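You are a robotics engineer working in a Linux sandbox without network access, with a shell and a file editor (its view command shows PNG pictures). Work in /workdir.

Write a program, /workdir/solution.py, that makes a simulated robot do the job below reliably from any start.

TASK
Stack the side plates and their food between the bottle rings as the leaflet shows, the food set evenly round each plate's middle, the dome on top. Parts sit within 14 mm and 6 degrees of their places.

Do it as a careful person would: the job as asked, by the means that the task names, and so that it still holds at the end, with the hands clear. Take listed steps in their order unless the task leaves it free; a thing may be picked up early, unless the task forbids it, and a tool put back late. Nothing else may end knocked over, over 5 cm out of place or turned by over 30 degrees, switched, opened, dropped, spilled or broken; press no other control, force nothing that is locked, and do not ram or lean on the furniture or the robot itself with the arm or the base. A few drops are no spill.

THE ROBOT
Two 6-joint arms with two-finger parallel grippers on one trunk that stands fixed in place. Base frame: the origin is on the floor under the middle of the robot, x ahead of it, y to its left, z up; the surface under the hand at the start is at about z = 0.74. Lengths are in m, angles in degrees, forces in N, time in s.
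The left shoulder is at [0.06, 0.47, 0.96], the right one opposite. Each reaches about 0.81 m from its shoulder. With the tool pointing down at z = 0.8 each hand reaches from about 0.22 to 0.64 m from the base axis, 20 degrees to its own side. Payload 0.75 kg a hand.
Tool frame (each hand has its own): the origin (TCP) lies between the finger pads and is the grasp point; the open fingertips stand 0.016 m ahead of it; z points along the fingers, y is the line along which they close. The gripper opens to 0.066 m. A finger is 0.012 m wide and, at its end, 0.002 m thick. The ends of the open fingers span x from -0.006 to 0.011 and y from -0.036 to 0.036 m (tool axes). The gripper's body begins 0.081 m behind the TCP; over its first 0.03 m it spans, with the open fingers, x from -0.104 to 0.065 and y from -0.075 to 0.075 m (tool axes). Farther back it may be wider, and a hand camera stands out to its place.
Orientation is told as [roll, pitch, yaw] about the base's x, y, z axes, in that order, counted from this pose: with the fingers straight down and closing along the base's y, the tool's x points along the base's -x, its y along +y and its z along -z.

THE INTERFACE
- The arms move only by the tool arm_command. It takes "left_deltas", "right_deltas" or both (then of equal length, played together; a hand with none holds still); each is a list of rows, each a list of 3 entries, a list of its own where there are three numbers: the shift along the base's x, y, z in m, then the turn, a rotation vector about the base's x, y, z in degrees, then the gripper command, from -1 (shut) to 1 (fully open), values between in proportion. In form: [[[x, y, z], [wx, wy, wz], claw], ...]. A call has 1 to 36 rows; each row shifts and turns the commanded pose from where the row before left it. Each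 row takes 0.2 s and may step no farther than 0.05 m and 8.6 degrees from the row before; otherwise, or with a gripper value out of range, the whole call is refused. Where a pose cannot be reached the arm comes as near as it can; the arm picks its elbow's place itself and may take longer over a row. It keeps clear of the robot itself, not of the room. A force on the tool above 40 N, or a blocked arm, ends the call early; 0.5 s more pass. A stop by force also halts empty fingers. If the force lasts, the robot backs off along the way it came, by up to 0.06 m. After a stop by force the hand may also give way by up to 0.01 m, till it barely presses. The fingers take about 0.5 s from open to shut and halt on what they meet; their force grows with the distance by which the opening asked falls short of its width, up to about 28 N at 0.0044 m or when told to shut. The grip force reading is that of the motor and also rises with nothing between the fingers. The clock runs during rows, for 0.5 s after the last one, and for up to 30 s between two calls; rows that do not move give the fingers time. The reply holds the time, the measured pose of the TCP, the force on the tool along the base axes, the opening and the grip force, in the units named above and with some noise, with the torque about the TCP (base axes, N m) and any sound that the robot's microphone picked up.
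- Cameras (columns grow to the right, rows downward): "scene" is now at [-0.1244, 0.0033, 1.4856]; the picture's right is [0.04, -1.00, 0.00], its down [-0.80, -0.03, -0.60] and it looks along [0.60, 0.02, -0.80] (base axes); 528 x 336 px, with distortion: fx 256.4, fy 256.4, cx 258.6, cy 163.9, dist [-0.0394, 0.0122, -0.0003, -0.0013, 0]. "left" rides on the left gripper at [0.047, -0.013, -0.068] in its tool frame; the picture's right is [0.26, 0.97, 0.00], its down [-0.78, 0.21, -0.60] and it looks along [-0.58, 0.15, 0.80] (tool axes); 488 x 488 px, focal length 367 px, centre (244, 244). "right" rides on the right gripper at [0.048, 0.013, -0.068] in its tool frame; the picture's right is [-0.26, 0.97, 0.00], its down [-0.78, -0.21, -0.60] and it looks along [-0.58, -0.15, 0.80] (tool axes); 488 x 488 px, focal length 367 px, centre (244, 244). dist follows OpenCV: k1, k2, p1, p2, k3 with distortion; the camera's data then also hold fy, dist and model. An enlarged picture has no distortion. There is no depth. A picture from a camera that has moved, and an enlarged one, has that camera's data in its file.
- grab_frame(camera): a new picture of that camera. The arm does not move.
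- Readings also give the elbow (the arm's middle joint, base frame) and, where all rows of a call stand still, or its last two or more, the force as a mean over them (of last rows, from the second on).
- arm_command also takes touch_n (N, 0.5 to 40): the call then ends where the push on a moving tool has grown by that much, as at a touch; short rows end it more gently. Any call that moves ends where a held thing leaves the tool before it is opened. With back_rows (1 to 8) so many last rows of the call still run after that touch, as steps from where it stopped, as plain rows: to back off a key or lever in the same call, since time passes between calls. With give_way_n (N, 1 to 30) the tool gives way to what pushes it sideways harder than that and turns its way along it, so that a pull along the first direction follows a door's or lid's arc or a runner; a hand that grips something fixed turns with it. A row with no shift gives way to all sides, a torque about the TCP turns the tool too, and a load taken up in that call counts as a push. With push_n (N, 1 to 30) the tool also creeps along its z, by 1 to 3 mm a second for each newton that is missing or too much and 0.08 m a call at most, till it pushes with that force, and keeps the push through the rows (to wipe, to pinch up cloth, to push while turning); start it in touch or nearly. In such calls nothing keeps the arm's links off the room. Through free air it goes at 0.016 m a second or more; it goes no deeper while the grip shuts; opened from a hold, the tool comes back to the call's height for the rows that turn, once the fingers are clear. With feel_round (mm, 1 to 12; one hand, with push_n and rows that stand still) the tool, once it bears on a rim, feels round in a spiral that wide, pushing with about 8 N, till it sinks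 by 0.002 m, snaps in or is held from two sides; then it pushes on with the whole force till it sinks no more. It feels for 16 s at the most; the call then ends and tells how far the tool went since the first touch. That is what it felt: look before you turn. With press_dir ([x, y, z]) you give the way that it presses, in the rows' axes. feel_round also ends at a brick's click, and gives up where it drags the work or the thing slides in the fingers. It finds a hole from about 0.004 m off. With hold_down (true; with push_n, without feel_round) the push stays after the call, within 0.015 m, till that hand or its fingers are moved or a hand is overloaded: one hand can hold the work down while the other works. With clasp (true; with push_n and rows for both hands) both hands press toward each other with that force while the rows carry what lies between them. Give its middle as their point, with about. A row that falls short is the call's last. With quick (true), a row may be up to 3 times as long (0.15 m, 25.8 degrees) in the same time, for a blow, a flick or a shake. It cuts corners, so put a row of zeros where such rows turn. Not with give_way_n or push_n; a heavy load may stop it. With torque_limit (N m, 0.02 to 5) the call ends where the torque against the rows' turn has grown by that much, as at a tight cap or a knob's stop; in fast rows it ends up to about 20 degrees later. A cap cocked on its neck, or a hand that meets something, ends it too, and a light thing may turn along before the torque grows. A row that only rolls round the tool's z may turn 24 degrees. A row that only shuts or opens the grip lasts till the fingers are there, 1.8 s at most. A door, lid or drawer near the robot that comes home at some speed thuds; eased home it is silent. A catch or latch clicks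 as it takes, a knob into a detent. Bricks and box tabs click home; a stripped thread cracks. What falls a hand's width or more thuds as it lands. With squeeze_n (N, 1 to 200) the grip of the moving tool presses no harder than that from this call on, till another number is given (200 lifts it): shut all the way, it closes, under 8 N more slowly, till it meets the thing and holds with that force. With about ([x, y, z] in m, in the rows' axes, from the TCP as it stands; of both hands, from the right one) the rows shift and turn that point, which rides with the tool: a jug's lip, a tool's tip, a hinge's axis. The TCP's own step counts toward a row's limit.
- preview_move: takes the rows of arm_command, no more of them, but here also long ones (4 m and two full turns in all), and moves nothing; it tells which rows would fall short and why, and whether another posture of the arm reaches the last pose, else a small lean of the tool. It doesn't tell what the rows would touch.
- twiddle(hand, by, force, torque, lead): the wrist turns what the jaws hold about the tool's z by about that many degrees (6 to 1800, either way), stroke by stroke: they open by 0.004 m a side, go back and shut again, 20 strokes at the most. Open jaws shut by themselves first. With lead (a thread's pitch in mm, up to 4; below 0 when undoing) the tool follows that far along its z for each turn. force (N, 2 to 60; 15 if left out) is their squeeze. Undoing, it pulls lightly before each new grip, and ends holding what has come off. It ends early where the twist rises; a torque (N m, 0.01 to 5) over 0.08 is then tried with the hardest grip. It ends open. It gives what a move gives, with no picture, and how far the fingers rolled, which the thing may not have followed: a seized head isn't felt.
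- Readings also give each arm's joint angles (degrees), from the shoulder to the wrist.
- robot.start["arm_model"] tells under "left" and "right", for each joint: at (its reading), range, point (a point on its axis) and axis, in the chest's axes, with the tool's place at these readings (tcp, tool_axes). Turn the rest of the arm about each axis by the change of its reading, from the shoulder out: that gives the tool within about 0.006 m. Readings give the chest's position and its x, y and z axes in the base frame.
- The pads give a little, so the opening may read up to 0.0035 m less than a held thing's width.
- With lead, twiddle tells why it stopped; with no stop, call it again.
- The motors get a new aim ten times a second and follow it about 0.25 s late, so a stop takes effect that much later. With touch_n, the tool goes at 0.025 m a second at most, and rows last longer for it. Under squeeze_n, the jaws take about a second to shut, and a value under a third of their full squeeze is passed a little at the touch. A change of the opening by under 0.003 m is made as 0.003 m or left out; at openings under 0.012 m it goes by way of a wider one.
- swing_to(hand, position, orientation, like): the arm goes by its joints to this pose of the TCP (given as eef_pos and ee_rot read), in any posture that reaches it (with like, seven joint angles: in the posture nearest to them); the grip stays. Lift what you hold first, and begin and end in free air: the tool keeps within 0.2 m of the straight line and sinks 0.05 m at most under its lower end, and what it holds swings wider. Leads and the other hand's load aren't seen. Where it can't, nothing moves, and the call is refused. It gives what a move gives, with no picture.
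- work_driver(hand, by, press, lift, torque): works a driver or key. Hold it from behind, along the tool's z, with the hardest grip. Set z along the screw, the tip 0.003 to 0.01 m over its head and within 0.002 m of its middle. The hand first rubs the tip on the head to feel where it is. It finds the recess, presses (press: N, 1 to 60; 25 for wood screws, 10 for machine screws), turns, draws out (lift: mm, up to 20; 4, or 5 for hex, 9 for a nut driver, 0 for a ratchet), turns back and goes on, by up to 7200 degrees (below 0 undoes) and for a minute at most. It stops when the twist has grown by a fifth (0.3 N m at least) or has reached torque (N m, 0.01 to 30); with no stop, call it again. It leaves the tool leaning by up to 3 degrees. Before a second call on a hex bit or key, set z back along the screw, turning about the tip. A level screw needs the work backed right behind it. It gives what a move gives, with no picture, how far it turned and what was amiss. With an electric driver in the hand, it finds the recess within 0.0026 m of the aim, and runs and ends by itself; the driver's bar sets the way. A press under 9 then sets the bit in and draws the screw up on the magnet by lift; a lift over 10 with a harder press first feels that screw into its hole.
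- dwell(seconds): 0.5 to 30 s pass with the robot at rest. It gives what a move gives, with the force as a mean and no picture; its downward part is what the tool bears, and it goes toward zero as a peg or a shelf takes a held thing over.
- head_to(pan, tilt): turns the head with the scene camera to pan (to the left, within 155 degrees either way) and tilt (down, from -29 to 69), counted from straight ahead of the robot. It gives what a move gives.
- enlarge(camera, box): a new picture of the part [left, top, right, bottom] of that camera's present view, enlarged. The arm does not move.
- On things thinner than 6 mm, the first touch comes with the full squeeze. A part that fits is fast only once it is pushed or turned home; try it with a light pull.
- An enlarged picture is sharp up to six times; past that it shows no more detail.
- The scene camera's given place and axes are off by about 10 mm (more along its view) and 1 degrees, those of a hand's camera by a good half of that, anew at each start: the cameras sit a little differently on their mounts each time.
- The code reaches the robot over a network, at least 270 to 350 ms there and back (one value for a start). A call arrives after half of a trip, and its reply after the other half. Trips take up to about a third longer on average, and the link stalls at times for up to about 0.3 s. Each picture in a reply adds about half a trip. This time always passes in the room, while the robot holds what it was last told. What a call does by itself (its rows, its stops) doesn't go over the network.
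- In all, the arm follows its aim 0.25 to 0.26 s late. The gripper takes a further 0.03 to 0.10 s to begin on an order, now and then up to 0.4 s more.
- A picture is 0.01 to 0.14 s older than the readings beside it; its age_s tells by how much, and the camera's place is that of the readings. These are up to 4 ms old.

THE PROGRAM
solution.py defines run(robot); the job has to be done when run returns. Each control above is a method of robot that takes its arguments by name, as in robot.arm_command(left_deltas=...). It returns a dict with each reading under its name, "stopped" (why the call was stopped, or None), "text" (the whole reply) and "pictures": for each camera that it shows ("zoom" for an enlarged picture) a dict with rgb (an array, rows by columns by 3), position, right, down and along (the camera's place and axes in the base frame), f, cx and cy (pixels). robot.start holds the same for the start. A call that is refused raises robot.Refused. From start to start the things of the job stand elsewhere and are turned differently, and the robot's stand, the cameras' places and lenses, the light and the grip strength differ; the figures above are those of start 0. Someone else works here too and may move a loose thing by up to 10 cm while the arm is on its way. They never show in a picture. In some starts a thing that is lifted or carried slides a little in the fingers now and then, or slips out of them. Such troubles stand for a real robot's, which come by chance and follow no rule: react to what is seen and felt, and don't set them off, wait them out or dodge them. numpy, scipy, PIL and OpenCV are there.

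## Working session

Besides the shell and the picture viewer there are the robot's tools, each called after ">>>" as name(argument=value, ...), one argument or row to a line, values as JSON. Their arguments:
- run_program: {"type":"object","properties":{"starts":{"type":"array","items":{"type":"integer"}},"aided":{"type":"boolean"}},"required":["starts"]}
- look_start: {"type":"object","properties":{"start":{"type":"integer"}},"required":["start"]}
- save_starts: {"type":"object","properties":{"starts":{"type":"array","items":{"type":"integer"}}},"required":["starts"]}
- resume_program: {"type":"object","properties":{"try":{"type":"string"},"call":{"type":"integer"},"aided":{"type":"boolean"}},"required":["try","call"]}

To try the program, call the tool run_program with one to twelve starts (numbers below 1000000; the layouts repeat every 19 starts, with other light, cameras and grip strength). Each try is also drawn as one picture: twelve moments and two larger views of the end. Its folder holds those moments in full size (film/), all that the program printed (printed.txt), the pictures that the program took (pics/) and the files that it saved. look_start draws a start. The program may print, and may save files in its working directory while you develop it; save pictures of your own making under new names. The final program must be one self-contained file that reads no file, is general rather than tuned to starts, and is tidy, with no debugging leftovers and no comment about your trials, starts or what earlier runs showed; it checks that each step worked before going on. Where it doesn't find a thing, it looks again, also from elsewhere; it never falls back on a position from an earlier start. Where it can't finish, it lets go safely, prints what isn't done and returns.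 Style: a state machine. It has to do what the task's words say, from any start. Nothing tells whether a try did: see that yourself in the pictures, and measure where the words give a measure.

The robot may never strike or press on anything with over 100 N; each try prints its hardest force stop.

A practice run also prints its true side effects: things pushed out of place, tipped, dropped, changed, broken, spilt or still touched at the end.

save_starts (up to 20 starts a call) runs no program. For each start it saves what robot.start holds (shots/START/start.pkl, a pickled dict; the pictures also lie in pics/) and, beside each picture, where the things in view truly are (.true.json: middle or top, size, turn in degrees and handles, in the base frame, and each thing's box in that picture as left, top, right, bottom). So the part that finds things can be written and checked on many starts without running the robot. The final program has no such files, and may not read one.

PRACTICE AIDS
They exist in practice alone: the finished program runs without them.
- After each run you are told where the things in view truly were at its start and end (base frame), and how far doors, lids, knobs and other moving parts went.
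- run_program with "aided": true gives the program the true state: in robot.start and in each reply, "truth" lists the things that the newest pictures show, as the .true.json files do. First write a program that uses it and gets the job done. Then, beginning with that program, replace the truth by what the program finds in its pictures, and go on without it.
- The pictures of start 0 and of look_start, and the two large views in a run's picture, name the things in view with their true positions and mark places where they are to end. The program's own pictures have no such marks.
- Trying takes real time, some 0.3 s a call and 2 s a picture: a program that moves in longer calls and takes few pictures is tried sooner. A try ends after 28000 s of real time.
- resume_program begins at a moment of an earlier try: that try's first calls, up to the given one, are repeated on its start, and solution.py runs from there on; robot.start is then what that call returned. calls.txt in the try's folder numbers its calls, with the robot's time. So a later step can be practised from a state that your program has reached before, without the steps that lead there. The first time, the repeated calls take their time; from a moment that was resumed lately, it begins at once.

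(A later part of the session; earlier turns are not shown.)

>>> run_program(
  starts=[110,111,112,113,114,118],
  aided=true,
)

```text
start 110: the program ran to its end; ended at 1260 s after 582 calls; force stops 0; side effects: none; picture: runs/025_start110/film.png
truly, at the start (base frame, m): navy side plate middle [0.581, -0.022, 0.75], turned -89.0 degrees; pale blue side plate middle [0.602, 0.266, 0.75], turned -101.0 degrees; patterned side plate middle [0.637, -0.309, 0.75], turned -71.0 degrees; bottle ring middle [0.381, 0.401, 0.77], turned 176.0 degrees; bottle ring middle [0.387, 0.218, 0.77], turned -78.0 degrees; bottle dome middle [0.412, -0.324, 0.792], turned -89.0 degrees; apple piece middle [0.418, 0.019, 0.764], turned -93.0 degrees; apple piece middle [0.362, 0.016, 0.764], turned -93.0 degrees; apple piece middle [0.424, -0.066, 0.764], turned -88.0 degrees; brownie middle [0.348, -0.066, 0.763], turned -77.0 degrees; brownie middle [0.438, -0.188, 0.763], turned 101.0 degrees; mini pepper middle [0.314, -0.28, 0.751], turned -94.0 degrees; mini pepper middle [0.301, 0.055, 0.751], turned 78.0 degrees; snack board middle [0.393, -0.072, 0.745], turned -87.0 degrees
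truly, at the end (base frame, m): navy side plate middle [0.519, -0.511, 0.75], turned 154.0 degrees; pale blue side plate middle [0.519, -0.515, 0.816], turned 169.0 degrees; patterned side plate middle [0.638, -0.309, 0.75], turned -71.0 degrees; bottle ring middle [0.381, 0.401, 0.77], turned 176.0 degrees; bottle ring middle [0.517, -0.51, 0.776], turned 90.0 degrees; bottle dome middle [0.412, -0.324, 0.792], turned -89.0 degrees; apple piece middle [0.418, 0.019, 0.764], turned -93.0 degrees; apple piece middle [0.362, 0.016, 0.764], turned -93.0 degrees; apple piece middle [0.424, -0.066, 0.764], turned -88.0 degrees; brownie middle [0.543, -0.513, 0.825], turned 89.0 degrees; brownie middle [0.496, -0.511, 0.825], turned 91.0 degrees; mini pepper middle [0.314, -0.28, 0.751], turned -94.0 degrees; mini pepper middle [0.301, 0.055, 0.751], turned 78.0 degrees
carry (brownie): INJECTED drop at [ 36. -10.  89.] | carry (brownie): INJECTED drop at [ 55. -29.  88.] | The stack is complete. | moves 14 mishaps 2 calls 583 sim 1257.3 real 1417

start 111: the program ran to its end; ended at 964 s after 441 calls; force stops 0; side effects: none; picture: runs/025_start111/film.png
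truly, at the start (base frame, m): navy side plate middle [0.609, -0.105, 0.75], turned -91.0 degrees; pale blue side plate middle [0.578, 0.137, 0.75], turned -85.0 degrees; patterned side plate middle [0.626, -0.418, 0.75], turned 31.0 degrees; bottle ring middle [0.374, 0.258, 0.77], turned -98.0 degrees; bottle ring middle [0.39, 0.081, 0.77], turned -92.0 degrees; bottle dome middle [0.406, -0.403, 0.792], turned -98.0 degrees; apple piece middle [0.418, -0.068, 0.764], turned -96.0 degrees; apple piece middle [0.362, -0.067, 0.764], turned -96.0 degrees; apple piece middle [0.419, -0.153, 0.764], turned -91.0 degrees; brownie middle [0.357, -0.151, 0.763], turned -91.0 degrees; brownie middle [0.418, -0.243, 0.763], turned -86.0 degrees; mini pepper middle [0.333, -0.211, 0.761], turned 160.0 degrees; mini pepper middle [0.362, -0.28, 0.761], turned 90.0 degrees; snack board middle [0.387, -0.157, 0.745], turned -91.0 degrees
truly, at the end (base frame, m): navy side plate middle [0.48, -0.598, 0.75], turned 144.0 degrees; pale blue side plate middle [0.481, -0.599, 0.816], turned 110.0 degrees; patterned side plate middle [0.627, -0.418, 0.75], turned 31.0 degrees; bottle ring middle [0.374, 0.258, 0.77], turned -98.0 degrees; bottle ring middle [0.482, -0.598, 0.776], turned 180.0 degrees; bottle dome middle [0.4, -0.403, 0.792], turned -100.0 degrees; apple piece middle [0.418, -0.068, 0.764], turned -96.0 degrees; apple piece middle [0.362, -0.067, 0.764], turned -96.0 degrees; apple piece middle [0.419, -0.153, 0.764], turned -91.0 degrees; brownie middle [0.456, -0.6, 0.825], turned 90.0 degrees; brownie middle [0.505, -0.597, 0.825], turned 90.0 degrees; mini pepper middle [0.333, -0.211, 0.761], turned 160.0 degrees; mini pepper middle [0.362, -0.28, 0.761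], turned 90.0 degrees
carry (pale blue plate): stopped in row 5 (left hand): the held thing  | carry (brownie): INJECTED drop at [ 40. -22.  88.] | carry (brownie): INJECTED drop at [ 48. -33.  91.] | The stack is complete. | moves 10 mishaps 3 calls 442 sim 961.3 real 1084

start 112: the program ran to its end; ended at 958 s after 445 calls; force stops 0; side effects: none; picture: runs/025_start112/film.png
truly, at the start (base frame, m): navy side plate middle [0.587, -0.168, 0.75], turned -78.0 degrees; pale blue side plate middle [0.586, 0.071, 0.75], turned -176.0 degrees; patterned side plate middle [0.618, -0.414, 0.75], turned 0.0 degrees; bottle ring middle [0.49, 0.294, 0.77], turned -100.0 degrees; bottle ring middle [0.398, 0.131, 0.77], turned -95.0 degrees; bottle dome middle [0.41, -0.46, 0.792], turned -95.0 degrees; apple piece middle [0.412, -0.06, 0.764], turned -102.0 degrees; apple piece middle [0.357, -0.054, 0.764], turned -102.0 degrees; apple piece middle [0.405, -0.144, 0.764], turned -97.0 degrees; brownie middle [0.339, -0.151, 0.763], turned -178.0 degrees; brownie middle [0.407, -0.262, 0.763], turned 7.0 degrees; mini pepper middle [0.338, -0.203, 0.761], turned -3.0 degrees; mini pepper middle [0.332, -0.319, 0.751], turned -97.0 degrees; snack board middle [0.373, -0.146, 0.745], turned -96.0 degrees
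truly, at the end (base frame, m): navy side plate middle [0.54, -0.618, 0.75], turned -168.0 degrees; pale blue side plate middle [0.541, -0.619, 0.816], turned 67.0 degrees; patterned side plate middle [0.618, -0.414, 0.75], turned 0.0 degrees; bottle ring middle [0.49, 0.294, 0.77], turned -100.0 degrees; bottle ring middle [0.54, -0.62, 0.776], turned -180.0 degrees; bottle dome middle [0.41, -0.46, 0.792], turned -95.0 degrees; apple piece middle [0.412, -0.06, 0.764], turned -102.0 degrees; apple piece middle [0.357, -0.054, 0.764], turned -102.0 degrees; apple piece middle [0.405, -0.144, 0.764], turned -97.0 degrees; brownie middle [0.564, -0.617, 0.825], turned 90.0 degrees; brownie middle [0.516, -0.618, 0.825], turned 90.0 degrees; mini pepper middle [0.338, -0.203, 0.761], turned -3.0 degrees; mini pepper middle [0.331, -0.319, 0.751], turned -96.0 degrees
carry (brownie): INJECTED drop at [ 44. -31.  88.] | carry (brownie): INJECTED drop at [ 37. -18.  88.] | approach (brownie): there is no sure grasp on the brownie | The stack is complete. | moves 11 mishaps 3 calls 446 sim 956.0 real 1074

start 113: the program ran to its end; ended at 1335 s after 472 calls; force stops 0; side effects: none; picture: runs/025_start113/film.png
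truly, at the start (base frame, m): navy side plate middle [0.585, -0.144, 0.75], turned -167.0 degrees; pale blue side plate middle [0.591, 0.151, 0.75], turned -94.0 degrees; patterned side plate middle [0.625, -0.42, 0.75], turned -3.0 degrees; bottle ring middle [0.389, 0.244, 0.77], turned -93.0 degrees; bottle ring middle [0.37, 0.086, 0.77], turned -89.0 degrees; bottle dome middle [0.381, -0.448, 0.792], turned -79.0 degrees; apple piece middle [0.398, -0.063, 0.764], turned -92.0 degrees; apple piece middle [0.342, -0.067, 0.764], turned -92.0 degrees; apple piece middle [0.405, -0.148, 0.764], turned -87.0 degrees; brownie middle [0.305, -0.144, 0.762], turned 48.0 degrees; brownie middle [0.432, -0.241, 0.763], turned -85.0 degrees; mini pepper middle [0.349, -0.217, 0.761], turned 7.0 degrees; mini pepper middle [0.312, -0.284, 0.758], turned -151.0 degrees; snack board middle [0.374, -0.155, 0.745], turned -86.0 degrees
truly, at the end (base frame, m): navy side plate middle [0.505, -0.609, 0.75], turned 106.0 degrees; pale blue side plate middle [0.506, -0.61, 0.816], turned 142.0 degrees; patterned side plate middle [0.625, -0.42, 0.75], turned -3.0 degrees; bottle ring middle [0.389, 0.244, 0.77], turned -93.0 degrees; bottle ring middle [0.503, -0.608, 0.776], turned 180.0 degrees; bottle dome middle [0.381, -0.448, 0.792], turned -79.0 degrees; apple piece middle [0.398, -0.063, 0.764], turned -92.0 degrees; apple piece middle [0.342, -0.067, 0.764], turned -92.0 degrees; apple piece middle [0.405, -0.148, 0.764], turned -87.0 degrees; brownie middle [0.474, -0.437, 0.753], turned 75.0 degrees; mini pepper middle [0.349, -0.217, 0.761], turned 7.0 degrees; mini pepper middle [0.312, -0.284, 0.758], turned -151.0 degrees
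carry (brownie): INJECTED drop at [ 46. -24.  87.] | survey: right hand out of reach, approached as far as the arm can: row | survey: right hand out of reach, approached as far as the arm can: row | approach (brownie): there is no sure grasp on the brownie | carry (brownie): INJECTED drop at [ 37. -18.  88.] | Not done (not found: brownie). Still open: brownie, brownie. | moves 7 mishaps 5 calls 473 sim 1326.1 real 1490

start 114: the program ran to its end; ended at 1039 s after 465 calls; force stops 0; side effects: none; picture: runs/025_start114/film.png
truly, at the start (base frame, m): navy side plate middle [0.574, -0.143, 0.75], turned -88.0 degrees; pale blue side plate middle [0.58, 0.109, 0.75], turned -91.0 degrees; patterned side plate middle [0.69, -0.382, 0.75], turned -89.0 degrees; bottle ring middle [0.46, 0.328, 0.77], turned -84.0 degrees; bottle ring middle [0.372, 0.134, 0.77], turned -93.0 degrees; bottle dome middle [0.448, -0.439, 0.792], turned 107.0 degrees; apple piece middle [0.407, -0.063, 0.764], turned -93.0 degrees; apple piece middle [0.351, -0.065, 0.764], turned -93.0 degrees; apple piece middle [0.412, -0.147, 0.764], turned -88.0 degrees; brownie middle [0.299, -0.131, 0.758], turned 86.0 degrees; brownie middle [0.433, -0.293, 0.76], turned -157.0 degrees; mini pepper middle [0.354, -0.215, 0.761], turned 6.0 degrees; mini pepper middle [0.311, -0.295, 0.752], turned 112.0 degrees; snack board middle [0.381, -0.154, 0.745], turned -88.0 degrees
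truly, at the end (base frame, m): navy side plate middle [0.539, -0.61, 0.75], turned 169.0 degrees; pale blue side plate middle [0.54, -0.61, 0.816], turned -171.0 degrees; patterned side plate middle [0.69, -0.382, 0.75], turned -89.0 degrees; bottle ring middle [0.46, 0.328, 0.77], turned -84.0 degrees; bottle ring middle [0.538, -0.611, 0.776], turned 91.0 degrees; bottle dome middle [0.448, -0.439, 0.792], turned 107.0 degrees; apple piece middle [0.407, -0.063, 0.764], turned -93.0 degrees; apple piece middle [0.351, -0.065, 0.764], turned -93.0 degrees; apple piece middle [0.412, -0.147, 0.764], turned -88.0 degrees; brownie middle [0.562, -0.61, 0.825], turned -89.0 degrees; brownie middle [0.515, -0.609, 0.825], turned 90.0 degrees; mini pepper middle [0.353, -0.215, 0.761], turned 3.0 degrees; mini pepper middle [0.311, -0.295, 0.752], turned 112.0 degrees
carry (brownie): INJECTED drop at [ 46. -28.  87.] | carry (brownie): INJECTED drop at [ 43. -26.  88.] | The stack is complete. | moves 11 mishaps 2 calls 466 sim 1036.7 real 1171

start 118: the program ran to its end; ended at 1151 s after 516 calls; force stops 0; side effects: none; picture: runs/025_start118/film.png
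truly, at the start (base frame, m): navy side plate middle [0.591, 0.033, 0.75], turned -71.0 degrees; pale blue side plate middle [0.592, 0.299, 0.75], turned -77.0 degrees; patterned side plate middle [0.589, -0.245, 0.75], turned 77.0 degrees; bottle ring middle [0.385, 0.44, 0.77], turned -87.0 degrees; bottle ring middle [0.378, 0.214, 0.77], turned -89.0 degrees; bottle dome middle [0.379, -0.262, 0.792], turned -85.0 degrees; apple piece middle [0.412, 0.085, 0.764], turned -95.0 degrees; apple piece middle [0.356, 0.085, 0.764], turned -95.0 degrees; apple piece middle [0.414, 0.0, 0.764], turned -90.0 degrees; brownie middle [0.307, 0.007, 0.759], turned 91.0 degrees; brownie middle [0.415, -0.09, 0.763], turned -85.0 degrees; mini pepper middle [0.354, -0.065, 0.761], turned 4.0 degrees; mini pepper middle [0.354, -0.113, 0.761], turned 6.0 degrees; snack board middle [0.383, -0.005, 0.745], turned -90.0 degrees
truly, at the end (base frame, m): navy side plate middle [0.472, -0.45, 0.75], turned 136.0 degrees; pale blue side plate middle [0.471, -0.45, 0.816], turned 134.0 degrees; patterned side plate middle [0.589, -0.245, 0.75], turned 77.0 degrees; bottle ring middle [0.471, -0.449, 0.776], turned -89.0 degrees; bottle ring middle [0.378, 0.214, 0.77], turned -89.0 degrees; bottle dome middle [0.379, -0.262, 0.792], turned -85.0 degrees; apple piece middle [0.412, 0.085, 0.764], turned -95.0 degrees; apple piece middle [0.356, 0.085, 0.764], turned -95.0 degrees; apple piece middle [0.414, 0.0, 0.764], turned -90.0 degrees; brownie middle [0.497, -0.45, 0.825], turned 91.0 degrees; brownie middle [0.446, -0.45, 0.825], turned 90.0 degrees; mini pepper middle [0.354, -0.065, 0.761], turned 4.0 degrees; mini pepper middle [0.354, -0.113, 0.761], turned 6.0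 degrees
carry (brownie): INJECTED drop at [ 47. -26.  91.] | approach (brownie): the brownie is not where it was seen | approach (brownie): the brownie is not where it was seen | approach (brownie): the brownie is not where it was seen | carry (brownie): INJECTED drop at [ 57. -31.  88.] | lift (brownie): stopped in row 4 (right hand): the held thing left the | The stack is complete. | moves 13 mishaps 6 calls 517 sim 1148.9 real 1260
```

```bash
cd /workdir; ls; ls runs | tail -20; grep -i brow runs/025_start*/states.txt | head -80
```

```text
a0.txt
a1.txt
build.sh
calfit.py
calreg.py
cases.pkl
e1.py
e2.py
e3.py
e4.py
e5.py
e6.py
e7.py
e8.py
ed.py
exp_trunk.py
explib.py
fing.py
grip.py
kin0.py
leaf.py
lib.py
mk.sh
mkcases.py
mont.py
montage.py
ov.py
pics
pr.sh
rp.py
runs
servo.py
shots
solution.py
src
src_014
src_016
src_020
src_022
src_023
start0
sv.py
t_a.py
t_ac.py
t_ac2.py
t_all.py
t_ap.py
t_ap2.py
t_b.py
t_br.py
t_c5.py
t_c6.py
t_c7.py
t_cal.py
t_cal4.py
t_ck.py
t_ck2.py
t_ck3.py
t_col.py
t_cp.py
t_cp2.py
t_cr.py
t_cr2.py
t_cr3.py
t_d.py
t_dh.py
t_fl.py
t_h2.py
t_hold.py
t_in.py
t_in2.py
t_iv.py
t_jump.py
t_jump2.py
t_m.py
t_mk.py
t_np.py
t_nv.py
t_ph.py
t_ph2.py
t_plan.py
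t_plan2.py
t_q.py
t_right.py
t_s2.py
t_shape0.py
t_shape1.py
t_shape2.py
t_shape3.py
t_slide.py
t_st.py
t_st2.py
t_surv.py
t_sv.py
t_tr.py
t_trunk.py
t_trunk2.py
t_tv.py
t_ud.py
t_ws.py
t_x.py
t_z.py
trk.py
tv
v
vf.py
023_start202
023_start203
023_start204
023_start205
023_start206
023_start207
023_start208
023_start209
024_start110
024_start111
024_start112
024_start113
024_start114
024_start118
025_start110
025_start111
025_start112
025_start113
025_start114
025_start118
runs/025_start110/states.txt: 42 c241 decide   right brownie cost 0.4 w45/61 to [ 54.6 -51.7  82.5] tilt 0>0 [0s]
runs/025_start110/states.txt: 43 c241 approach brow(2 -3 -0 y0 t0/0) open 65.9 s0.88 [1s]
runs/025_start110/states.txt: 44 c249 grip     brow(3 -5 -0 y0 t0/0) open 39.2 F[2. 2. 1.] [0s]
runs/025_start110/states.txt: 45 c256 lift     brow(2 -4 2 y-0 t1/0) open 39.2 F[ 0. -0. -7.] [0s]
runs/025_start110/states.txt: 46 c259 carry    brow(-37 25 28 y2 t1/90) open 0.0 F[ 4.  4. -4.] [0s]
runs/025_start110/states.txt:carry (brownie): INJECTED drop at [ 36. -10.  89.]
runs/025_start110/states.txt: 47 c266 recover  brow(-13 -9 3 y-0 t71/90) open 57.0 [0s]
runs/025_start110/states.txt: 48 c268 survey  navy(4 -4 0 y0 t0/0) n=14 ?brow(-13 -9 3 y-0 t71/90) [1s]
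runs/025_start110/states.txt: 50 c275 inspect  brow(-13 -9 3 y-0 t71/90) -> brow(3 -3 0 y1 t90/90) s0.89  [1s]
runs/025_start110/states.txt: 52 c288 decide   right brownie cost 0.4 w34/50 to [ 54.6 -51.7  82.5] tilt 0>0 [17s]
runs/025_start110/states.txt: 53 c288 approach brow(3 -4 0 y0 t0/0) open 65.9 s0.78 [1s]
runs/025_start110/states.txt: 58 c314 decide   right brownie cost 0.4 w34/50 to [ 54.6 -51.7  82.5] tilt 0>0 [17s]
runs/025_start110/states.txt: 59 c314 approach brow(4 -4 0 y0 t0/0) open 65.9 s0.83 [1s]
runs/025_start110/states.txt: 60 c322 grip     brow(4 -4 0 y0 t0/0) open 30.3 F[3. 2. 0.] [0s]
runs/025_start110/states.txt: 61 c329 lift     brow(3 -4 -1 y0 t0/0) open 27.8 F[-0. -1. -6.] [0s]
runs/025_start110/states.txt: 62 c332 carry    brow(53 -102 23 y-1 t0/90) open 0.0 F[ 7.  1. -2.] [0s]
runs/025_start110/states.txt:carry (brownie): INJECTED drop at [ 55. -29.  88.]
runs/025_start110/states.txt: 63 c338 recover  brow(157 -188 18 y-3 t60/90) open 45.9 [0s]
runs/025_start110/states.txt: 64 c340 survey  navy(4 -4 0 y0 t0/0) n=14 ?brow(157 -188 18 y-3 t60/90) [1s]
runs/025_start110/states.txt: 66 c346 inspect  brow(157 -188 18 y-3 t60/90) -> brow(157 -188 18 y-3 t60/90) s0.13 REMOVED [7s]
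runs/025_start110/states.txt: 67 c355 survey  navy(4 -4 0 y0 t0/0) n=14 ?brow(3 -1 -0 y-0 t0/180) [1s]
runs/025_start110/states.txt: 69 c359 inspect  brow(3 -1 -0 y-0 t0/180) -> brow(3 -0 -0 y0 t180/180) s0.81  [6s]
runs/025_start110/states.txt: 71 c373 decide   right brownie cost 8.7 w45/61 to [ 52.1 -21.1  75.9] tilt 90>27 [26s]
runs/025_start110/states.txt: 72 c373 approach brow(3 -3 0 y1 t90/90) open 65.9 s0.85 [1s]
runs/025_start110/states.txt: 73 c382 grip     brow(3 -3 0 y1 t90/90) open 39.2 F[-4. -5.  3.] [0s]
runs/025_start110/states.txt: 74 c388 lift     brow(2 -4 1 y-1 t90/90) open 38.9 F[ 0.  1. -6.] [0s]
runs/025_start110/states.txt: 75 c391 carry    brow(3 -3 0 y1 t27/27) open 38.9 F[-4. -1.  3.] [0s]
runs/025_start110/states.txt: 76 c395 set_down brow(-1 -1 6 y1 t27/0) open 56.6 goal-err brow(-1 -1 6 y1 t27/0) F[ 8.  8. -6.] [0s]
runs/025_start110/states.txt: 77 c402 check    brow(3 -4 -0 y-0 t0/0) open 65.9 s0.78 goal-err brow(-1 -1 6 y1 t27/0) [0s]
runs/025_start110/states.txt: 79 c410 decide   right brownie cost 0.5 w45/61 to [ 54.6 -51.7  82.5] tilt 0>0 [14s]
runs/025_start110/states.txt: 80 c410 approach brow(3 -3 0 y-0 t0/0) open 65.9 s0.84 [1s]
runs/025_start110/states.txt: 81 c419 grip     brow(5 -1 0 y-0 t0/0) open 39.2 F[-1. -0.  3.] [0s]
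runs/025_start110/states.txt: 82 c424 lift     brow(3 -3 1 y-0 t1/1) open 39.2 F[-0. -1. -6.] [0s]
runs/025_start110/states.txt: 83 c427 carry    brow(3 -4 2 y1 t0/1) open 39.2 F[12. -1. -2.] [0s]
runs/025_start110/states.txt: 84 c431 set_down brow(3 -2 -1 y1 t0/0) open 57.0 goal-err brow(3 -4 0 y1 t0/0) F[-0. -1. -5.] [0s]
runs/025_start110/states.txt: 85 c436 check    brow(3 -4 1 y0 t0/0) open 65.9 s0.92 goal-err brow(3 -4 0 y1 t0/0) [0s]
runs/025_start110/states.txt: 87 c444 decide   left brownie cost 10.0 w45/61 to [37.7 14.9 76. ] tilt 180>108 [14s]
runs/025_start110/states.txt: 88 c444 approach brow(3 -0 -1 y-0 t180/180) open 65.9 s0.80 [1s]
runs/025_start110/states.txt: 89 c452 grip     brow(3 2 -1 y-0 t180/180) open 39.2 F[-4.  4.  3.] [0s]
runs/025_start110/states.txt: 90 c457 lift     brow(4 0 -1 y-0 t180/180) open 39.2 F[  7. -10.  -7.] [0s]
runs/025_start110/states.txt: 91 c460 carry    brow(2 -0 -1 y1 t108/108) open 39.2 F[ 5. -1.  0.] [1s]
runs/025_start110/states.txt: 92 c464 set_down brow(0 -6 3 y-1 t108/90) open 57.3 goal-err brow(1 -8 3 y-1 t108/90) F[-1. -1. -6.] [0s]
runs/025_start110/states.txt: 93 c471 check    brow(2 -1 -0 y1 t90/90) open 65.9 s0.74 goal-err brow(1 -8 3 y-1 t108/90) [0s]
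runs/025_start110/states.txt: 95 c479 decide   left brownie cost 8.4 w45/61 to [47.3 29.3 75.9] tilt 90>27 [19s]
runs/025_start110/states.txt: 96 c479 approach brow(2 -1 -1 y-1 t90/90) open 65.9 s0.80 [1s]
runs/025_start110/states.txt: 97 c487 grip     brow(3 -1 -1 y0 t90/90) open 40.0 F[-3.  2.  3.] [0s]
runs/025_start110/states.txt: 98 c492 lift     brow(3 0 -0 y0 t90/90) open 40.0 F[ 2. -2. -6.] [0s]
runs/025_start110/states.txt: 99 c495 carry    brow(2 0 -1 y0 t27/27) open 40.0 F[-5.  2.  2.] [0s]
runs/025_start110/states.txt:100 c499 set_down brow(-1 0 6 y2 t27/0) open 57.0 goal-err brow(-2 2 6 y2 t27/0) F[-1.  1. -6.] [0s]
runs/025_start110/states.txt:101 c505 check    brow(3 1 -0 y0 t0/0) open 65.9 s0.78 goal-err brow(-2 2 6 y2 t27/0) [0s]
runs/025_start110/states.txt:103 c513 decide   left brownie cost 5.8 w34/50 to [35.3  9.3 75.3] tilt 0>0 [1s]
runs/025_start110/states.txt:104 c513 approach brow(2 0 -0 y-0 t0/0) open 65.9 s0.76 [1s]
runs/025_start110/states.txt:105 c521 grip     brow(1 0 -0 y-0 t0/0) open 28.5 F[ 9. -4. -0.] [0s]
runs/025_start110/states.txt:106 c528 lift     brow(2 -0 0 y1 t0/0) open 28.5 F[-1.  0. -6.] [0s]
runs/025_start110/states.txt:107 c531 carry    brow(2 -1 0 y0 t0/0) open 28.5 F[-2.  4.  2.] [0s]
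runs/025_start110/states.txt:108 c534 set_down brow(0 -1 1 y0 t0/0) open 46.6 goal-err brow(1 -0 0 y0 t0/0) F[ 0.  1. -6.] [0s]
runs/025_start110/states.txt:109 c541 check    brow(2 -1 -1 y-1 t0/0) open 65.9 s0.78 goal-err brow(1 -0 0 y0 t0/0) [0s]
runs/025_start110/states.txt:111 c549 decide   right brownie cost 3.4 w45/61 to [ 50.  -51.7  82.5] tilt 0>0 [1s]
runs/025_start110/states.txt:112 c549 approach brow(3 -4 -0 y-0 t0/0) open 65.9 s0.85 [1s]
runs/025_start110/states.txt:113 c557 grip     brow(2 -4 -0 y-0 t0/0) open 40.0 F[-5. -9.  2.] [0s]
runs/025_start110/states.txt:114 c561 lift     brow(3 -3 0 y1 t1/1) open 40.0 F[-1.  0. -5.] [0s]
runs/025_start110/states.txt:115 c564 carry    brow(4 -4 1 y0 t0/0) open 40.0 F[2. 1. 4.] [0s]
runs/025_start110/states.txt:116 c569 set_down brow(4 -4 -1 y-0 t0/0) open 57.0 goal-err brow(4 -6 0 y-1 t0/0) F[ 9. -1. -4.] [0s]
runs/025_start110/states.txt:117 c574 check    brow(4 -4 1 y-0 t0/0) open 65.9 s0.81 goal-err brow(4 -6 0 y-1 t0/0) [0s]
runs/025_start111/states.txt: 44 c247 decide   right brownie cost 0.3 w45/61 to [ 49.6 -60.4  82.5] tilt 0>0 [0s]
runs/025_start111/states.txt: 45 c247 approach brow(-1 -3 -0 y-1 t0/0) open 65.6 s0.83 [1s]
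runs/025_start111/states.txt: 46 c255 grip     brow(-2 -4 -0 y-0 t0/0) open 39.8 F[ 3.  3. -0.] [0s]
runs/025_start111/states.txt: 47 c261 lift     brow(-1 -3 2 y0 t1/0) open 39.4 F[ 1. -1. -5.] [0s]
runs/025_start111/states.txt: 48 c264 carry    brow(-5 -8 28 y76 t1/90) open 0.0 F[ 5.  1. -5.] [0s]
runs/025_start111/states.txt:carry (brownie): INJECTED drop at [ 40. -22.  88.]
runs/025_start111/states.txt: 49 c271 recover  brow(-19 30 34 y-2 t71/0) open 56.4 [0s]
runs/025_start111/states.txt: 50 c273 survey  navy(-8 -5 0 y0 t0/0) n=14 navy(-8 -5 0 y0 t0/0) bott(4 -0 -0 y-1 t0/0) ?brow(-19 30 34 y-2 t71/0) [1s]
runs/025_start111/states.txt: 52 c279 inspect  brow(-19 30 34 y-2 t71/0) -> brow(-1 -3 0 y-1 t90/90) s0.83  [7s]
runs/025_start111/states.txt: 54 c292 decide   right brownie cost 0.3 w45/61 to [ 49.6 -60.4  82.5] tilt 0>0 [19s]
runs/025_start111/states.txt: 55 c292 approach brow(-2 -3 -0 y-1 t0/0) open 65.5 s0.83 [1s]
runs/025_start111/states.txt: 56 c300 grip     brow(-2 -3 -0 y0 t0/0) open 39.9 F[-6. -4.  2.] [0s]
runs/025_start111/states.txt: 57 c305 lift     brow(-2 -4 0 y-0 t0/0) open 39.9 F[-1.  1. -6.] [0s]
runs/025_start111/states.txt: 58 c308 carry    brow(54 -103 25 y81 t0/90) open 0.0 F[-6. -6.  0.] [0s]
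runs/025_start111/states.txt:carry (brownie): INJECTED drop at [ 48. -33.  91.]
runs/025_start111/states.txt: 59 c314 recover  brow(-27 109 21 y65 t70/0) open 57.0 [0s]
```

```bash
cd /workdir; cat build.sh; cat src/dev.py; wc -l src/*; cat runs/025_start113/printed.txt | tail -30
```

```text
#!/bin/bash
cd /workdir; cat src/p*.py > solution.py; [ -n "$1" ] && { cat src/dev.py; echo "$2"; } >> solution.py; python3 -c "compile(open('solution.py').read(),'s','exec')"; wc -l solution.py


# ================================================================ DEV OVERLAY (not part of the program)
import pickle,time as _time,traceback,zlib
np.set_printoptions(precision=1,suppress=True,linewidth=200)
_NAMES={'navy':NAVY,'pale blue':BLUE,'patterned':PATTERNED,'ring':RING,'dome':DOME,'apple':APPLE,'brownie':BROWNIE,'pepper':PEPPER,'board':BOARD}
def _shape(name):
    for k,v in _NAMES.items():
        if k in name: return v
class _Log:
    def __init__(s,r): s.r=r; s.start=r.start; s.Refused=r.Refused; s.replies=[s.strip(r.start,'start',{})]; s.truth=r.start.get('truth') or []; s.last=r.start
    def strip(s,rep,name,kw):
        d={k:v for k,v in rep.items() if k not in('pictures','arm_model')}; d['call']=name; d['kw']=kw
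        d['pictures']={c:{k:v for k,v in p.items() if k!='rgb'} for c,p in (rep.get('pictures') or {}).items()}
        return d
    def __getattr__(s,name):
        def f(**kw):
            rep=getattr(s.r,name)(**kw); s.replies.append(s.strip(rep,name,kw))
            for p in (rep.get('pictures') or {}).values(): p['n']=len(s.replies)
            if rep.get('truth'): s.truth=rep['truth']
            if 'time' in rep and 'left_width' in rep: s.last=rep
            return rep
        return f
def _err(log,t):
    c=[u for u in log.truth if _shape(u['name']) is t.shape]
    if not c: return t.shape.name[:4]+' -'
    u=min(c,key=lambda u:np.linalg.norm(u['centre']-t.centre)); e=(t.centre-u['centre'])/MM
    y=wrapped(heading(t.pose)-u['yaw']*DEG,2*np.pi/t.shape.symmetry)/DEG if t.shape.symmetry else 0
    return '%s(%.0f %.0f %.0f y%.0f t%.0f/%d)'%(t.shape.name[:4],*e,y,tilt(t.pose)/DEG,u['tilt'])
def _snap(j,name,tables):
    b=j.body; T=j.scene.things; m=j.move; tb=j.scene.table
    if tb is not None and id(tb) not in tables: tables[id(tb)]=zlib.compress(tb.grown[0].tobytes()); j.keep.append(tb)
    return copy.deepcopy(dict(state=name,call=len(b.robot.replies),arms=[vars(a) for a in b.arms],head=b.head.offset,calibrated=b.calibrated,
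        overview=b.overview and b.overview['n'],things=[(t.shape.name,t.pose) for t in T],flags=[(t.doubtful,t.seen_close,t.usual_misfit,t.trapped) for t in T],place=j.place and j.places.index(j.place),table=tb and id(tb),site=j.site,holding=j.holding,
        places=[(p.tries,p.filled) for p in j.places],truth=b.robot.truth,
        move=m and {**vars(m),'arm':b.arms.index(m.arm),'thing':T.index(m.thing) if m.thing in T else (m.thing.shape.name,m.thing.pose)}))
def _far(log,j,t):
    def e(t):
        c=[u['centre']-t.centre for u in log.truth if _shape(u['name']) is t.shape]
        return min(c,key=np.linalg.norm) if c else None
    E=[x for x in map(e,j.scene.things) if x is not None]; x=e(t)
    return x is not None and 5*MM<np.linalg.norm(x-np.median(E,axis=0))
ONLY=None; DROP={}; DOUBT=0; UNTIL=None; TIP=0
def _inject(j,rng):
    m=j.move; a=m.arm; key=next((k for k in DROP if k in m.thing.shape.name),None)
    if key is None or is_toppled(m.thing) or j.dropped.count(key)>=DROP[key][0] or rng.random()>DROP[key][1]: return
    j.dropped.append(key); c,tool,_=j.release_plan(m.goal)
    path=route(a,raised(tool,.035),j.ground(),np.vstack([tool_skin(a.opening),m.load()])); n=int(rng.uniform(*DROP[key][2][:2])*41)+9
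    if len(DROP[key][2])>2:
        d=np.linalg.norm((path@inverse(m.hold))[:,:2,3]-j.site,axis=1); near=np.nonzero(d<rng.uniform(*DROP[key][2][:2]))[0]
        if not len(near) or near[0]<12 or (key=='ring' and j.place.storey==0): j.dropped.pop(); return
        n=near[0]+1
    j.body.follow(a,path[:n],HANDLING[m.thing.shape].pace)
    if m.thing.shape in FOOD and rng.random()<TIP:
        f=a.tool@inverse(m.hold); j.body.slide(a,raised(a.tool,.045),STEADY)
        for ang in (100,85,70,60,50)[rng.integers(3):]:
            ax=f[:3,:3]@(-X if m.thing.shape is APPLE else [X,Y,-X,-Y][rng.integers(4)]); L=line(a.tool,nudged(a.tool,np.r_[0,0,0,ax*ang*DEG])); q=a.joints_for(L)
            if within_limits(a,q) and np.abs(np.diff(q,axis=0)).max()<35*DEG and j.ground().gap(apply(L,tool_skin(.066)),.01).min()>0: j.body.follow(a,L,STEADY); break
    if m.thing.shape in (DOME,RING) and rng.random()<TIP:
        f=a.tool@inverse(m.hold); j.body.slide(a,raised(a.tool,.05),STEADY); done=False
        for ang in ((105,98,92) if m.thing.shape is DOME else (88,80)):
            for q4 in rng.permutation(4):
                ax=f[:3,:3]@[X,Y,-X,-Y][q4]; g=nudged(a.tool,np.r_[0,0,0,ax*ang*DEG]); g[2,3]=TABLE_Z+.11
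                while j.ground().gap(apply(g,np.vstack([tool_skin(.066),m.load()])),.01)<.01 and g[2,3]<.93: g[2,3]+=.01
                P=None if done or g[2,3]>.92 or not within_limits(a,a.joints_for(backed(g,.09))) else route(a,g,j.ground(),np.vstack([tool_skin(a.opening),m.load()]))
                if P is not None: j.body.follow(a,P,STEADY); done=True
    j.body.grip(a,FULL_OPENING); j.body.slide(a,backed(a.tool,.03)); j.body.grip(a,0)
    raise Mishap('INJECTED drop at %s'%(a.tool[:3,3]*100).round())
import builtins
_SHORT=[]
def print(*a,**k):
    s=' '.join(map(str,a)); open('states.txt','a').write(s+'\n')
    if not s[:3].strip().isdigit(): _SHORT.append(s[:70])
def run(robot):
    log=_Log(robot); j=Job(log); j.places=ONLY or j.places; j.keep=[]; j.dropped=[]; j.seen=0; rng=np.random.default_rng(int(robot.start['pictures']['scene']['rgb'].sum())); snaps=[]; tables={}; t0=_time.time()
    def save(): pickle.dump(dict(replies=log.replies,snaps=snaps,tables=tables),open('log.pkl','wb'))
    def wrap(name):
        f=getattr(j,name)
        def g():
            snaps.append(_snap(j,name,tables)); k=len(snaps)-1; n0=len(log.replies); c0=_time.process_time(); m0=j.move
            if name=='inspect': d0=min(j.scene.doubtful(),key=lambda t:(t.shape in FOOD,t.centre[2])); e0=_err(log,d0)
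            try:
                if name=='carry': _inject(j,rng)
                if name=='survey' and DOUBT and j.moves>j.seen:
                    j.seen=j.moves
                    for t in j.scene.things:
                        if t.shape is not BOARD and reach_toward(t,j.site)<.08 and rng.random()<DOUBT: t.doubtful=True
                st=f()
                if name=='decide' and UNTIL and j.place and j.places.index(j.place)>=UNTIL: j.move=None; return State.FINISH
                return st
            finally:
                m=j.move or m0; s='%3d c%-3d %-8s'%(k,n0-1,name)
                if name=='inspect':
                    s+=' %s -> %s s%.2f %s'%(e0,_err(log,d0),d0.score,'' if d0 in j.scene.things else 'REMOVED')
                elif name in('calibrate','survey','search'):
                    s+=' '.join(_err(log,t) for t in j.scene.of(NAVY))+' n=%d '%len(j.scene.things)+' '.join('?'*int(t.doubtful)+_err(log,t) for t in j.scene.things if name=='calibrate' and t.shape not in FOOD or t.doubtful or _far(log,j,t))
                    if name=='calibrate':
                        for a in j.body.arms: s+='\n   %s %s'%(a.name,a.offset/np.r_[[DEG]*6,[MM]*3,[DEG]*3,[MM]*3,[DEG]*3])
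                        s+='\n   head %s'%(j.body.head.offset/np.r_[[MM]*3,[DEG]*3])
                elif name=='decide':
                    if j.move: s+=' %s %s cost %.1f w%.0f/%.0f to %s'%(m.arm.name,m.thing.shape.name,m.cost,m.width/MM,m.opening/MM,(m.goal[:3,3]*100).round(1))+' tilt %.0f>%.0f'%(tilt(m.start)/DEG,tilt(m.goal)/DEG)
                elif m:
                    s+=' %s open %.1f'%(_err(log,m.thing),m.arm.opening/MM)+(' s%.2f'%m.thing.score if name in('approach','check') else '')
                    if name in('set_down','check'):
                        s+=' goal-err '+_err(log,Thing(m.thing.shape,m.goal))
                    if name in('grip','set_down','lift','carry'): s+=' F%s'%np.array(log.last[m.arm.name+'_ft_force']).round()
                print(s,'[%.0fs]'%(_time.process_time()-c0),flush=True)
                if name in('survey','calibrate','recover'): save()
        setattr(j,name,g)
    for st in State:
        if st is not State.DONE: wrap(st.name.lower())
    try: j.run()
    except Exception: print(traceback.format_exc()); _SHORT.append(traceback.format_exc()[-300:])
    save(); print('moves',j.moves,'mishaps',j.mishaps,'calls',len(log.replies),'sim',log.last.get('time'),'real %.0f'%(_time.time()-t0))
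    builtins.print(' | '.join(_SHORT[-9:]))
   115 src/dev.py
   134 src/p1_geometry.py
   155 src/p2_robot.py
   162 src/p3_shapes.py
   301 src/p4_vision.py
   521 src/p5_survey.py
   263 src/p6_body.py
   126 src/p7_calibration.py
   319 src/p8_planner.py
   497 src/p9_job.py
  2593 total
carry (brownie): INJECTED drop at [ 46. -24.  87.] | survey: right hand out of reach, approached as far as the arm can: row | survey: right hand out of reach, approached as far as the arm can: row | approach (brownie): there is no sure grasp on the brownie | carry (brownie): INJECTED drop at [ 37. -18.  88.] | Not done (not found: brownie). Still open: brownie, brownie. | moves 7 mishaps 5 calls 473 sim 1326.1 real 1490
```

```bash
cd /workdir; for s in 110 111 112 114 118; do echo == $s; grep -E "check +brow" runs/025_start$s/states.txt | cut -c1-110 | tail -8 | grep -E "." | awk '{print $1,$4,$5,$6,$7,$8}' | tr '\n' ';'; echo; done; echo; sed -n '/decide.*brownie/,$p' runs/025_start113/states.txt | cut -c1-200
```

```text
== 110
77 brow(3 -4 -0 y-0 t0/0);85 brow(3 -4 1 y0 t0/0);93 brow(2 -1 -0 y1 t90/90);101 brow(3 1 -0 y0 t0/0);109 brow(2 -1 -1 y-1 t0/0);117 brow(4 -4 1 y-0 t0/0);
== 111
70 brow(-7 -6 0 y-0 t0/0);78 brow(-2 -6 -0 y-2 t0/0);86 brow(-7 -6 0 y-1 t0/0);
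== 112
60 brow(189 -307 72 y-66 t0/180);72 brow(-1 1 -0 y0 t90/90);80 brow(0 1 -0 y-0 t0/0);88 brow(-1 1 1 y-0 t0/0);
== 114
60 brow(1 1 1 y-1 t0/0);74 brow(0 3 -0 y2 t90/90);82 brow(1 2 -1 y0 t0/0);90 brow(0 2 1 y0 t0/0);
== 118
89 brow(1 -0 1 y-1 t0/0);98 brow(2 0 0 y0 t0/0);106 brow(1 -1 1 y-0 t0/0);

 34 c206 decide   right brownie cost 0.3 w45/61 to [ 52.9 -61.   82.5] tilt 0>0 [1s]
 35 c206 approach brow(-2 -0 0 y-0 t0/0) open 65.8 s0.84 [1s]
 36 c214 grip     brow(-2 -1 0 y1 t0/0) open 38.2 F[0. 0. 1.] [0s]
 37 c220 lift     brow(-1 -0 0 y-0 t0/0) open 38.2 F[ 0.  1. -7.] [0s]
 38 c223 carry    brow(125 -97 31 y47 t0/20) open 0.3 F[-12. -12.   4.] [0s]
carry (brownie): INJECTED drop at [ 46. -24.  87.]
 39 c229 recover  brow(146 -107 13 y46 t70/20) open 57.2 [0s]
 40 c231 survey  navy(-0 -1 -0 y0 t0/0) n=14 ?brow(146 -107 13 y46 t70/20) [0s]
survey: right hand out of reach, approached as far as the arm can: row 4 (row 4: joint 5 at its end (1 is at the shoulder); short by 0.012 m and 0.0 degrees)
 41 c232 recover  [0s]
 42 c232 survey  navy(-0 -1 -0 y0 t0/0) n=14 ?brow(146 -107 13 y46 t70/20) [0s]
survey: right hand out of reach, approached as far as the arm can: row 3 (row 3: joint 5 at its end (1 is at the shoulder); short by 0.009 m and 0.0 degrees)
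 43 c233 recover  [0s]
 44 c233 survey  navy(-0 -1 -0 y0 t0/0) n=14 ?brow(146 -107 13 y46 t70/20) [1s]
 45 c240 decide   [0s]
 46 c240 inspect  brow(146 -107 13 y46 t70/20) -> brow(146 -107 13 y46 t70/20) s0.35 REMOVED [7s]
 47 c249 survey  navy(-0 -1 -0 y0 t0/0) n=14 ?brow(-2 -1 -0 y-2 t0/180) [2s]
 48 c253 decide   [0s]
 49 c253 inspect  brow(-2 -1 -0 y-2 t0/180) -> brow(-0 -1 -0 y-1 t0/180) s0.79  [7s]
 50 c262 survey  navy(-0 -1 -0 y0 t0/0) n=14  [1s]
 51 c266 decide   right brownie cost 2.4 w45/61 to [ 52.9 -61.   82.5] tilt 0>0 [1s]
 52 c266 approach brow(-1 -1 0 y-0 t180/180) open 66.0 s0.83 [1s]
approach (brownie): there is no sure grasp on the brownie
 53 c270 recover  brow(-1 -1 0 y-0 t180/180) open 66.0 [0s]
 54 c272 survey  navy(-0 -1 -0 y0 t0/0) n=14  [1s]
 55 c277 decide   right brownie cost 3.8 w34/50 to [ 52.9 -61.   82.5] tilt 27>0 [16s]
 56 c277 approach brow(-2 -1 1 y0 t21/20) open 66.0 s0.74 [2s]
 57 c288 grip     brow(-2 0 1 y1 t21/20) open 29.9 F[-1.  0.  2.] [0s]
 58 c292 lift     brow(-1 -2 -1 y1 t21/20) open 29.9 F[-0.  0. -7.] [0s]
 59 c295 carry    brow(-171 289 37 y-27 t21/180) open 0.0 F[-2. -0.  3.] [0s]
carry (brownie): INJECTED drop at [ 37. -18.  88.]
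 60 c301 recover  brow(-112 257 35 y-24 t73/180) open 45.8 [0s]
 61 c303 survey  navy(-0 -1 -0 y0 t0/0) n=14 ?brow(-112 257 35 y-24 t73/180) [1s]
 62 c309 decide   [0s]
 63 c309 inspect  brow(-112 257 35 y-24 t73/180) -> brow(-112 257 35 y-24 t73/180) s0.75 REMOVED [8s]
 64 c319 survey  navy(-0 -1 -0 y0 t0/0) n=13  [3s]
 65 c323 decide   [0s]
 66 c323 search  navy(-0 -1 -0 y0 t0/0) n=14 ?brow(-154 147 33 y-5 t90/180) [13s]
 67 c343 survey  navy(-0 -1 -0 y0 t0/0) n=14 ?brow(-154 147 33 y-5 t90/180) [1s]
 68 c347 decide   [0s]
 69 c347 inspect  brow(-154 147 33 y-5 t90/180) -> brow(-154 147 33 y-5 t90/180) s0.32 REMOVED [8s]
 70 c356 survey  navy(-0 -1 -0 y0 t0/0) n=13  [3s]
 71 c360 decide   [0s]
 72 c360 search  navy(-0 -1 -0 y0 t0/0) n=14 ?brow(-7 5 30 y1 t90/180) [12s]
 73 c376 survey  navy(-0 -1 -0 y0 t0/0) n=14 ?brow(-7 5 30 y1 t90/180) [1s]
 74 c380 decide   [0s]
 75 c380 inspect  brow(-7 5 30 y1 t90/180) -> brow(-7 5 30 y1 t90/180) s0.00 REMOVED [7s]
 76 c390 survey  navy(-0 -1 -0 y0 t0/0) n=13  [3s]
 77 c394 decide   [0s]
 78 c394 search  navy(-0 -1 -0 y0 t0/0) n=14 ?brow(-154 144 28 y-53 t97/180) [11s]
 79 c416 survey  navy(-0 -1 -0 y0 t0/0) n=14 ?brow(-154 144 28 y-53 t97/180) [1s]
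 80 c420 decide   [0s]
 81 c420 inspect  brow(-154 144 28 y-53 t97/180) -> brow(-154 144 28 y-53 t97/180) s0.32 REMOVED [7s]
 82 c430 survey  navy(-0 -1 -0 y0 t0/0) n=13  [3s]
 83 c434 decide   [0s]
 84 c434 search  navy(-0 -1 -0 y0 t0/0) n=14 ?brow(-155 140 34 y-90 t75/180) [12s]
 85 c455 survey  navy(-0 -1 -0 y0 t0/0) n=14 ?brow(-155 140 34 y-90 t75/180) [1s]
 86 c459 decide   [0s]
 87 c459 inspect  brow(-155 140 34 y-90 t75/180) -> brow(-155 140 34 y-90 t75/180) s0.36 REMOVED [7s]
 88 c468 survey  navy(-0 -1 -0 y0 t0/0) n=13  [3s]
 89 c472 decide   [0s]
 90 c472 search  navy(-0 -1 -0 y0 t0/0) n=13  [0s]
Not done (not found: brownie). Still open: brownie, brownie.
 91 c472 finish   [0s]
moves 7 mishaps 5 calls 473 sim 1326.1 real 1490
```

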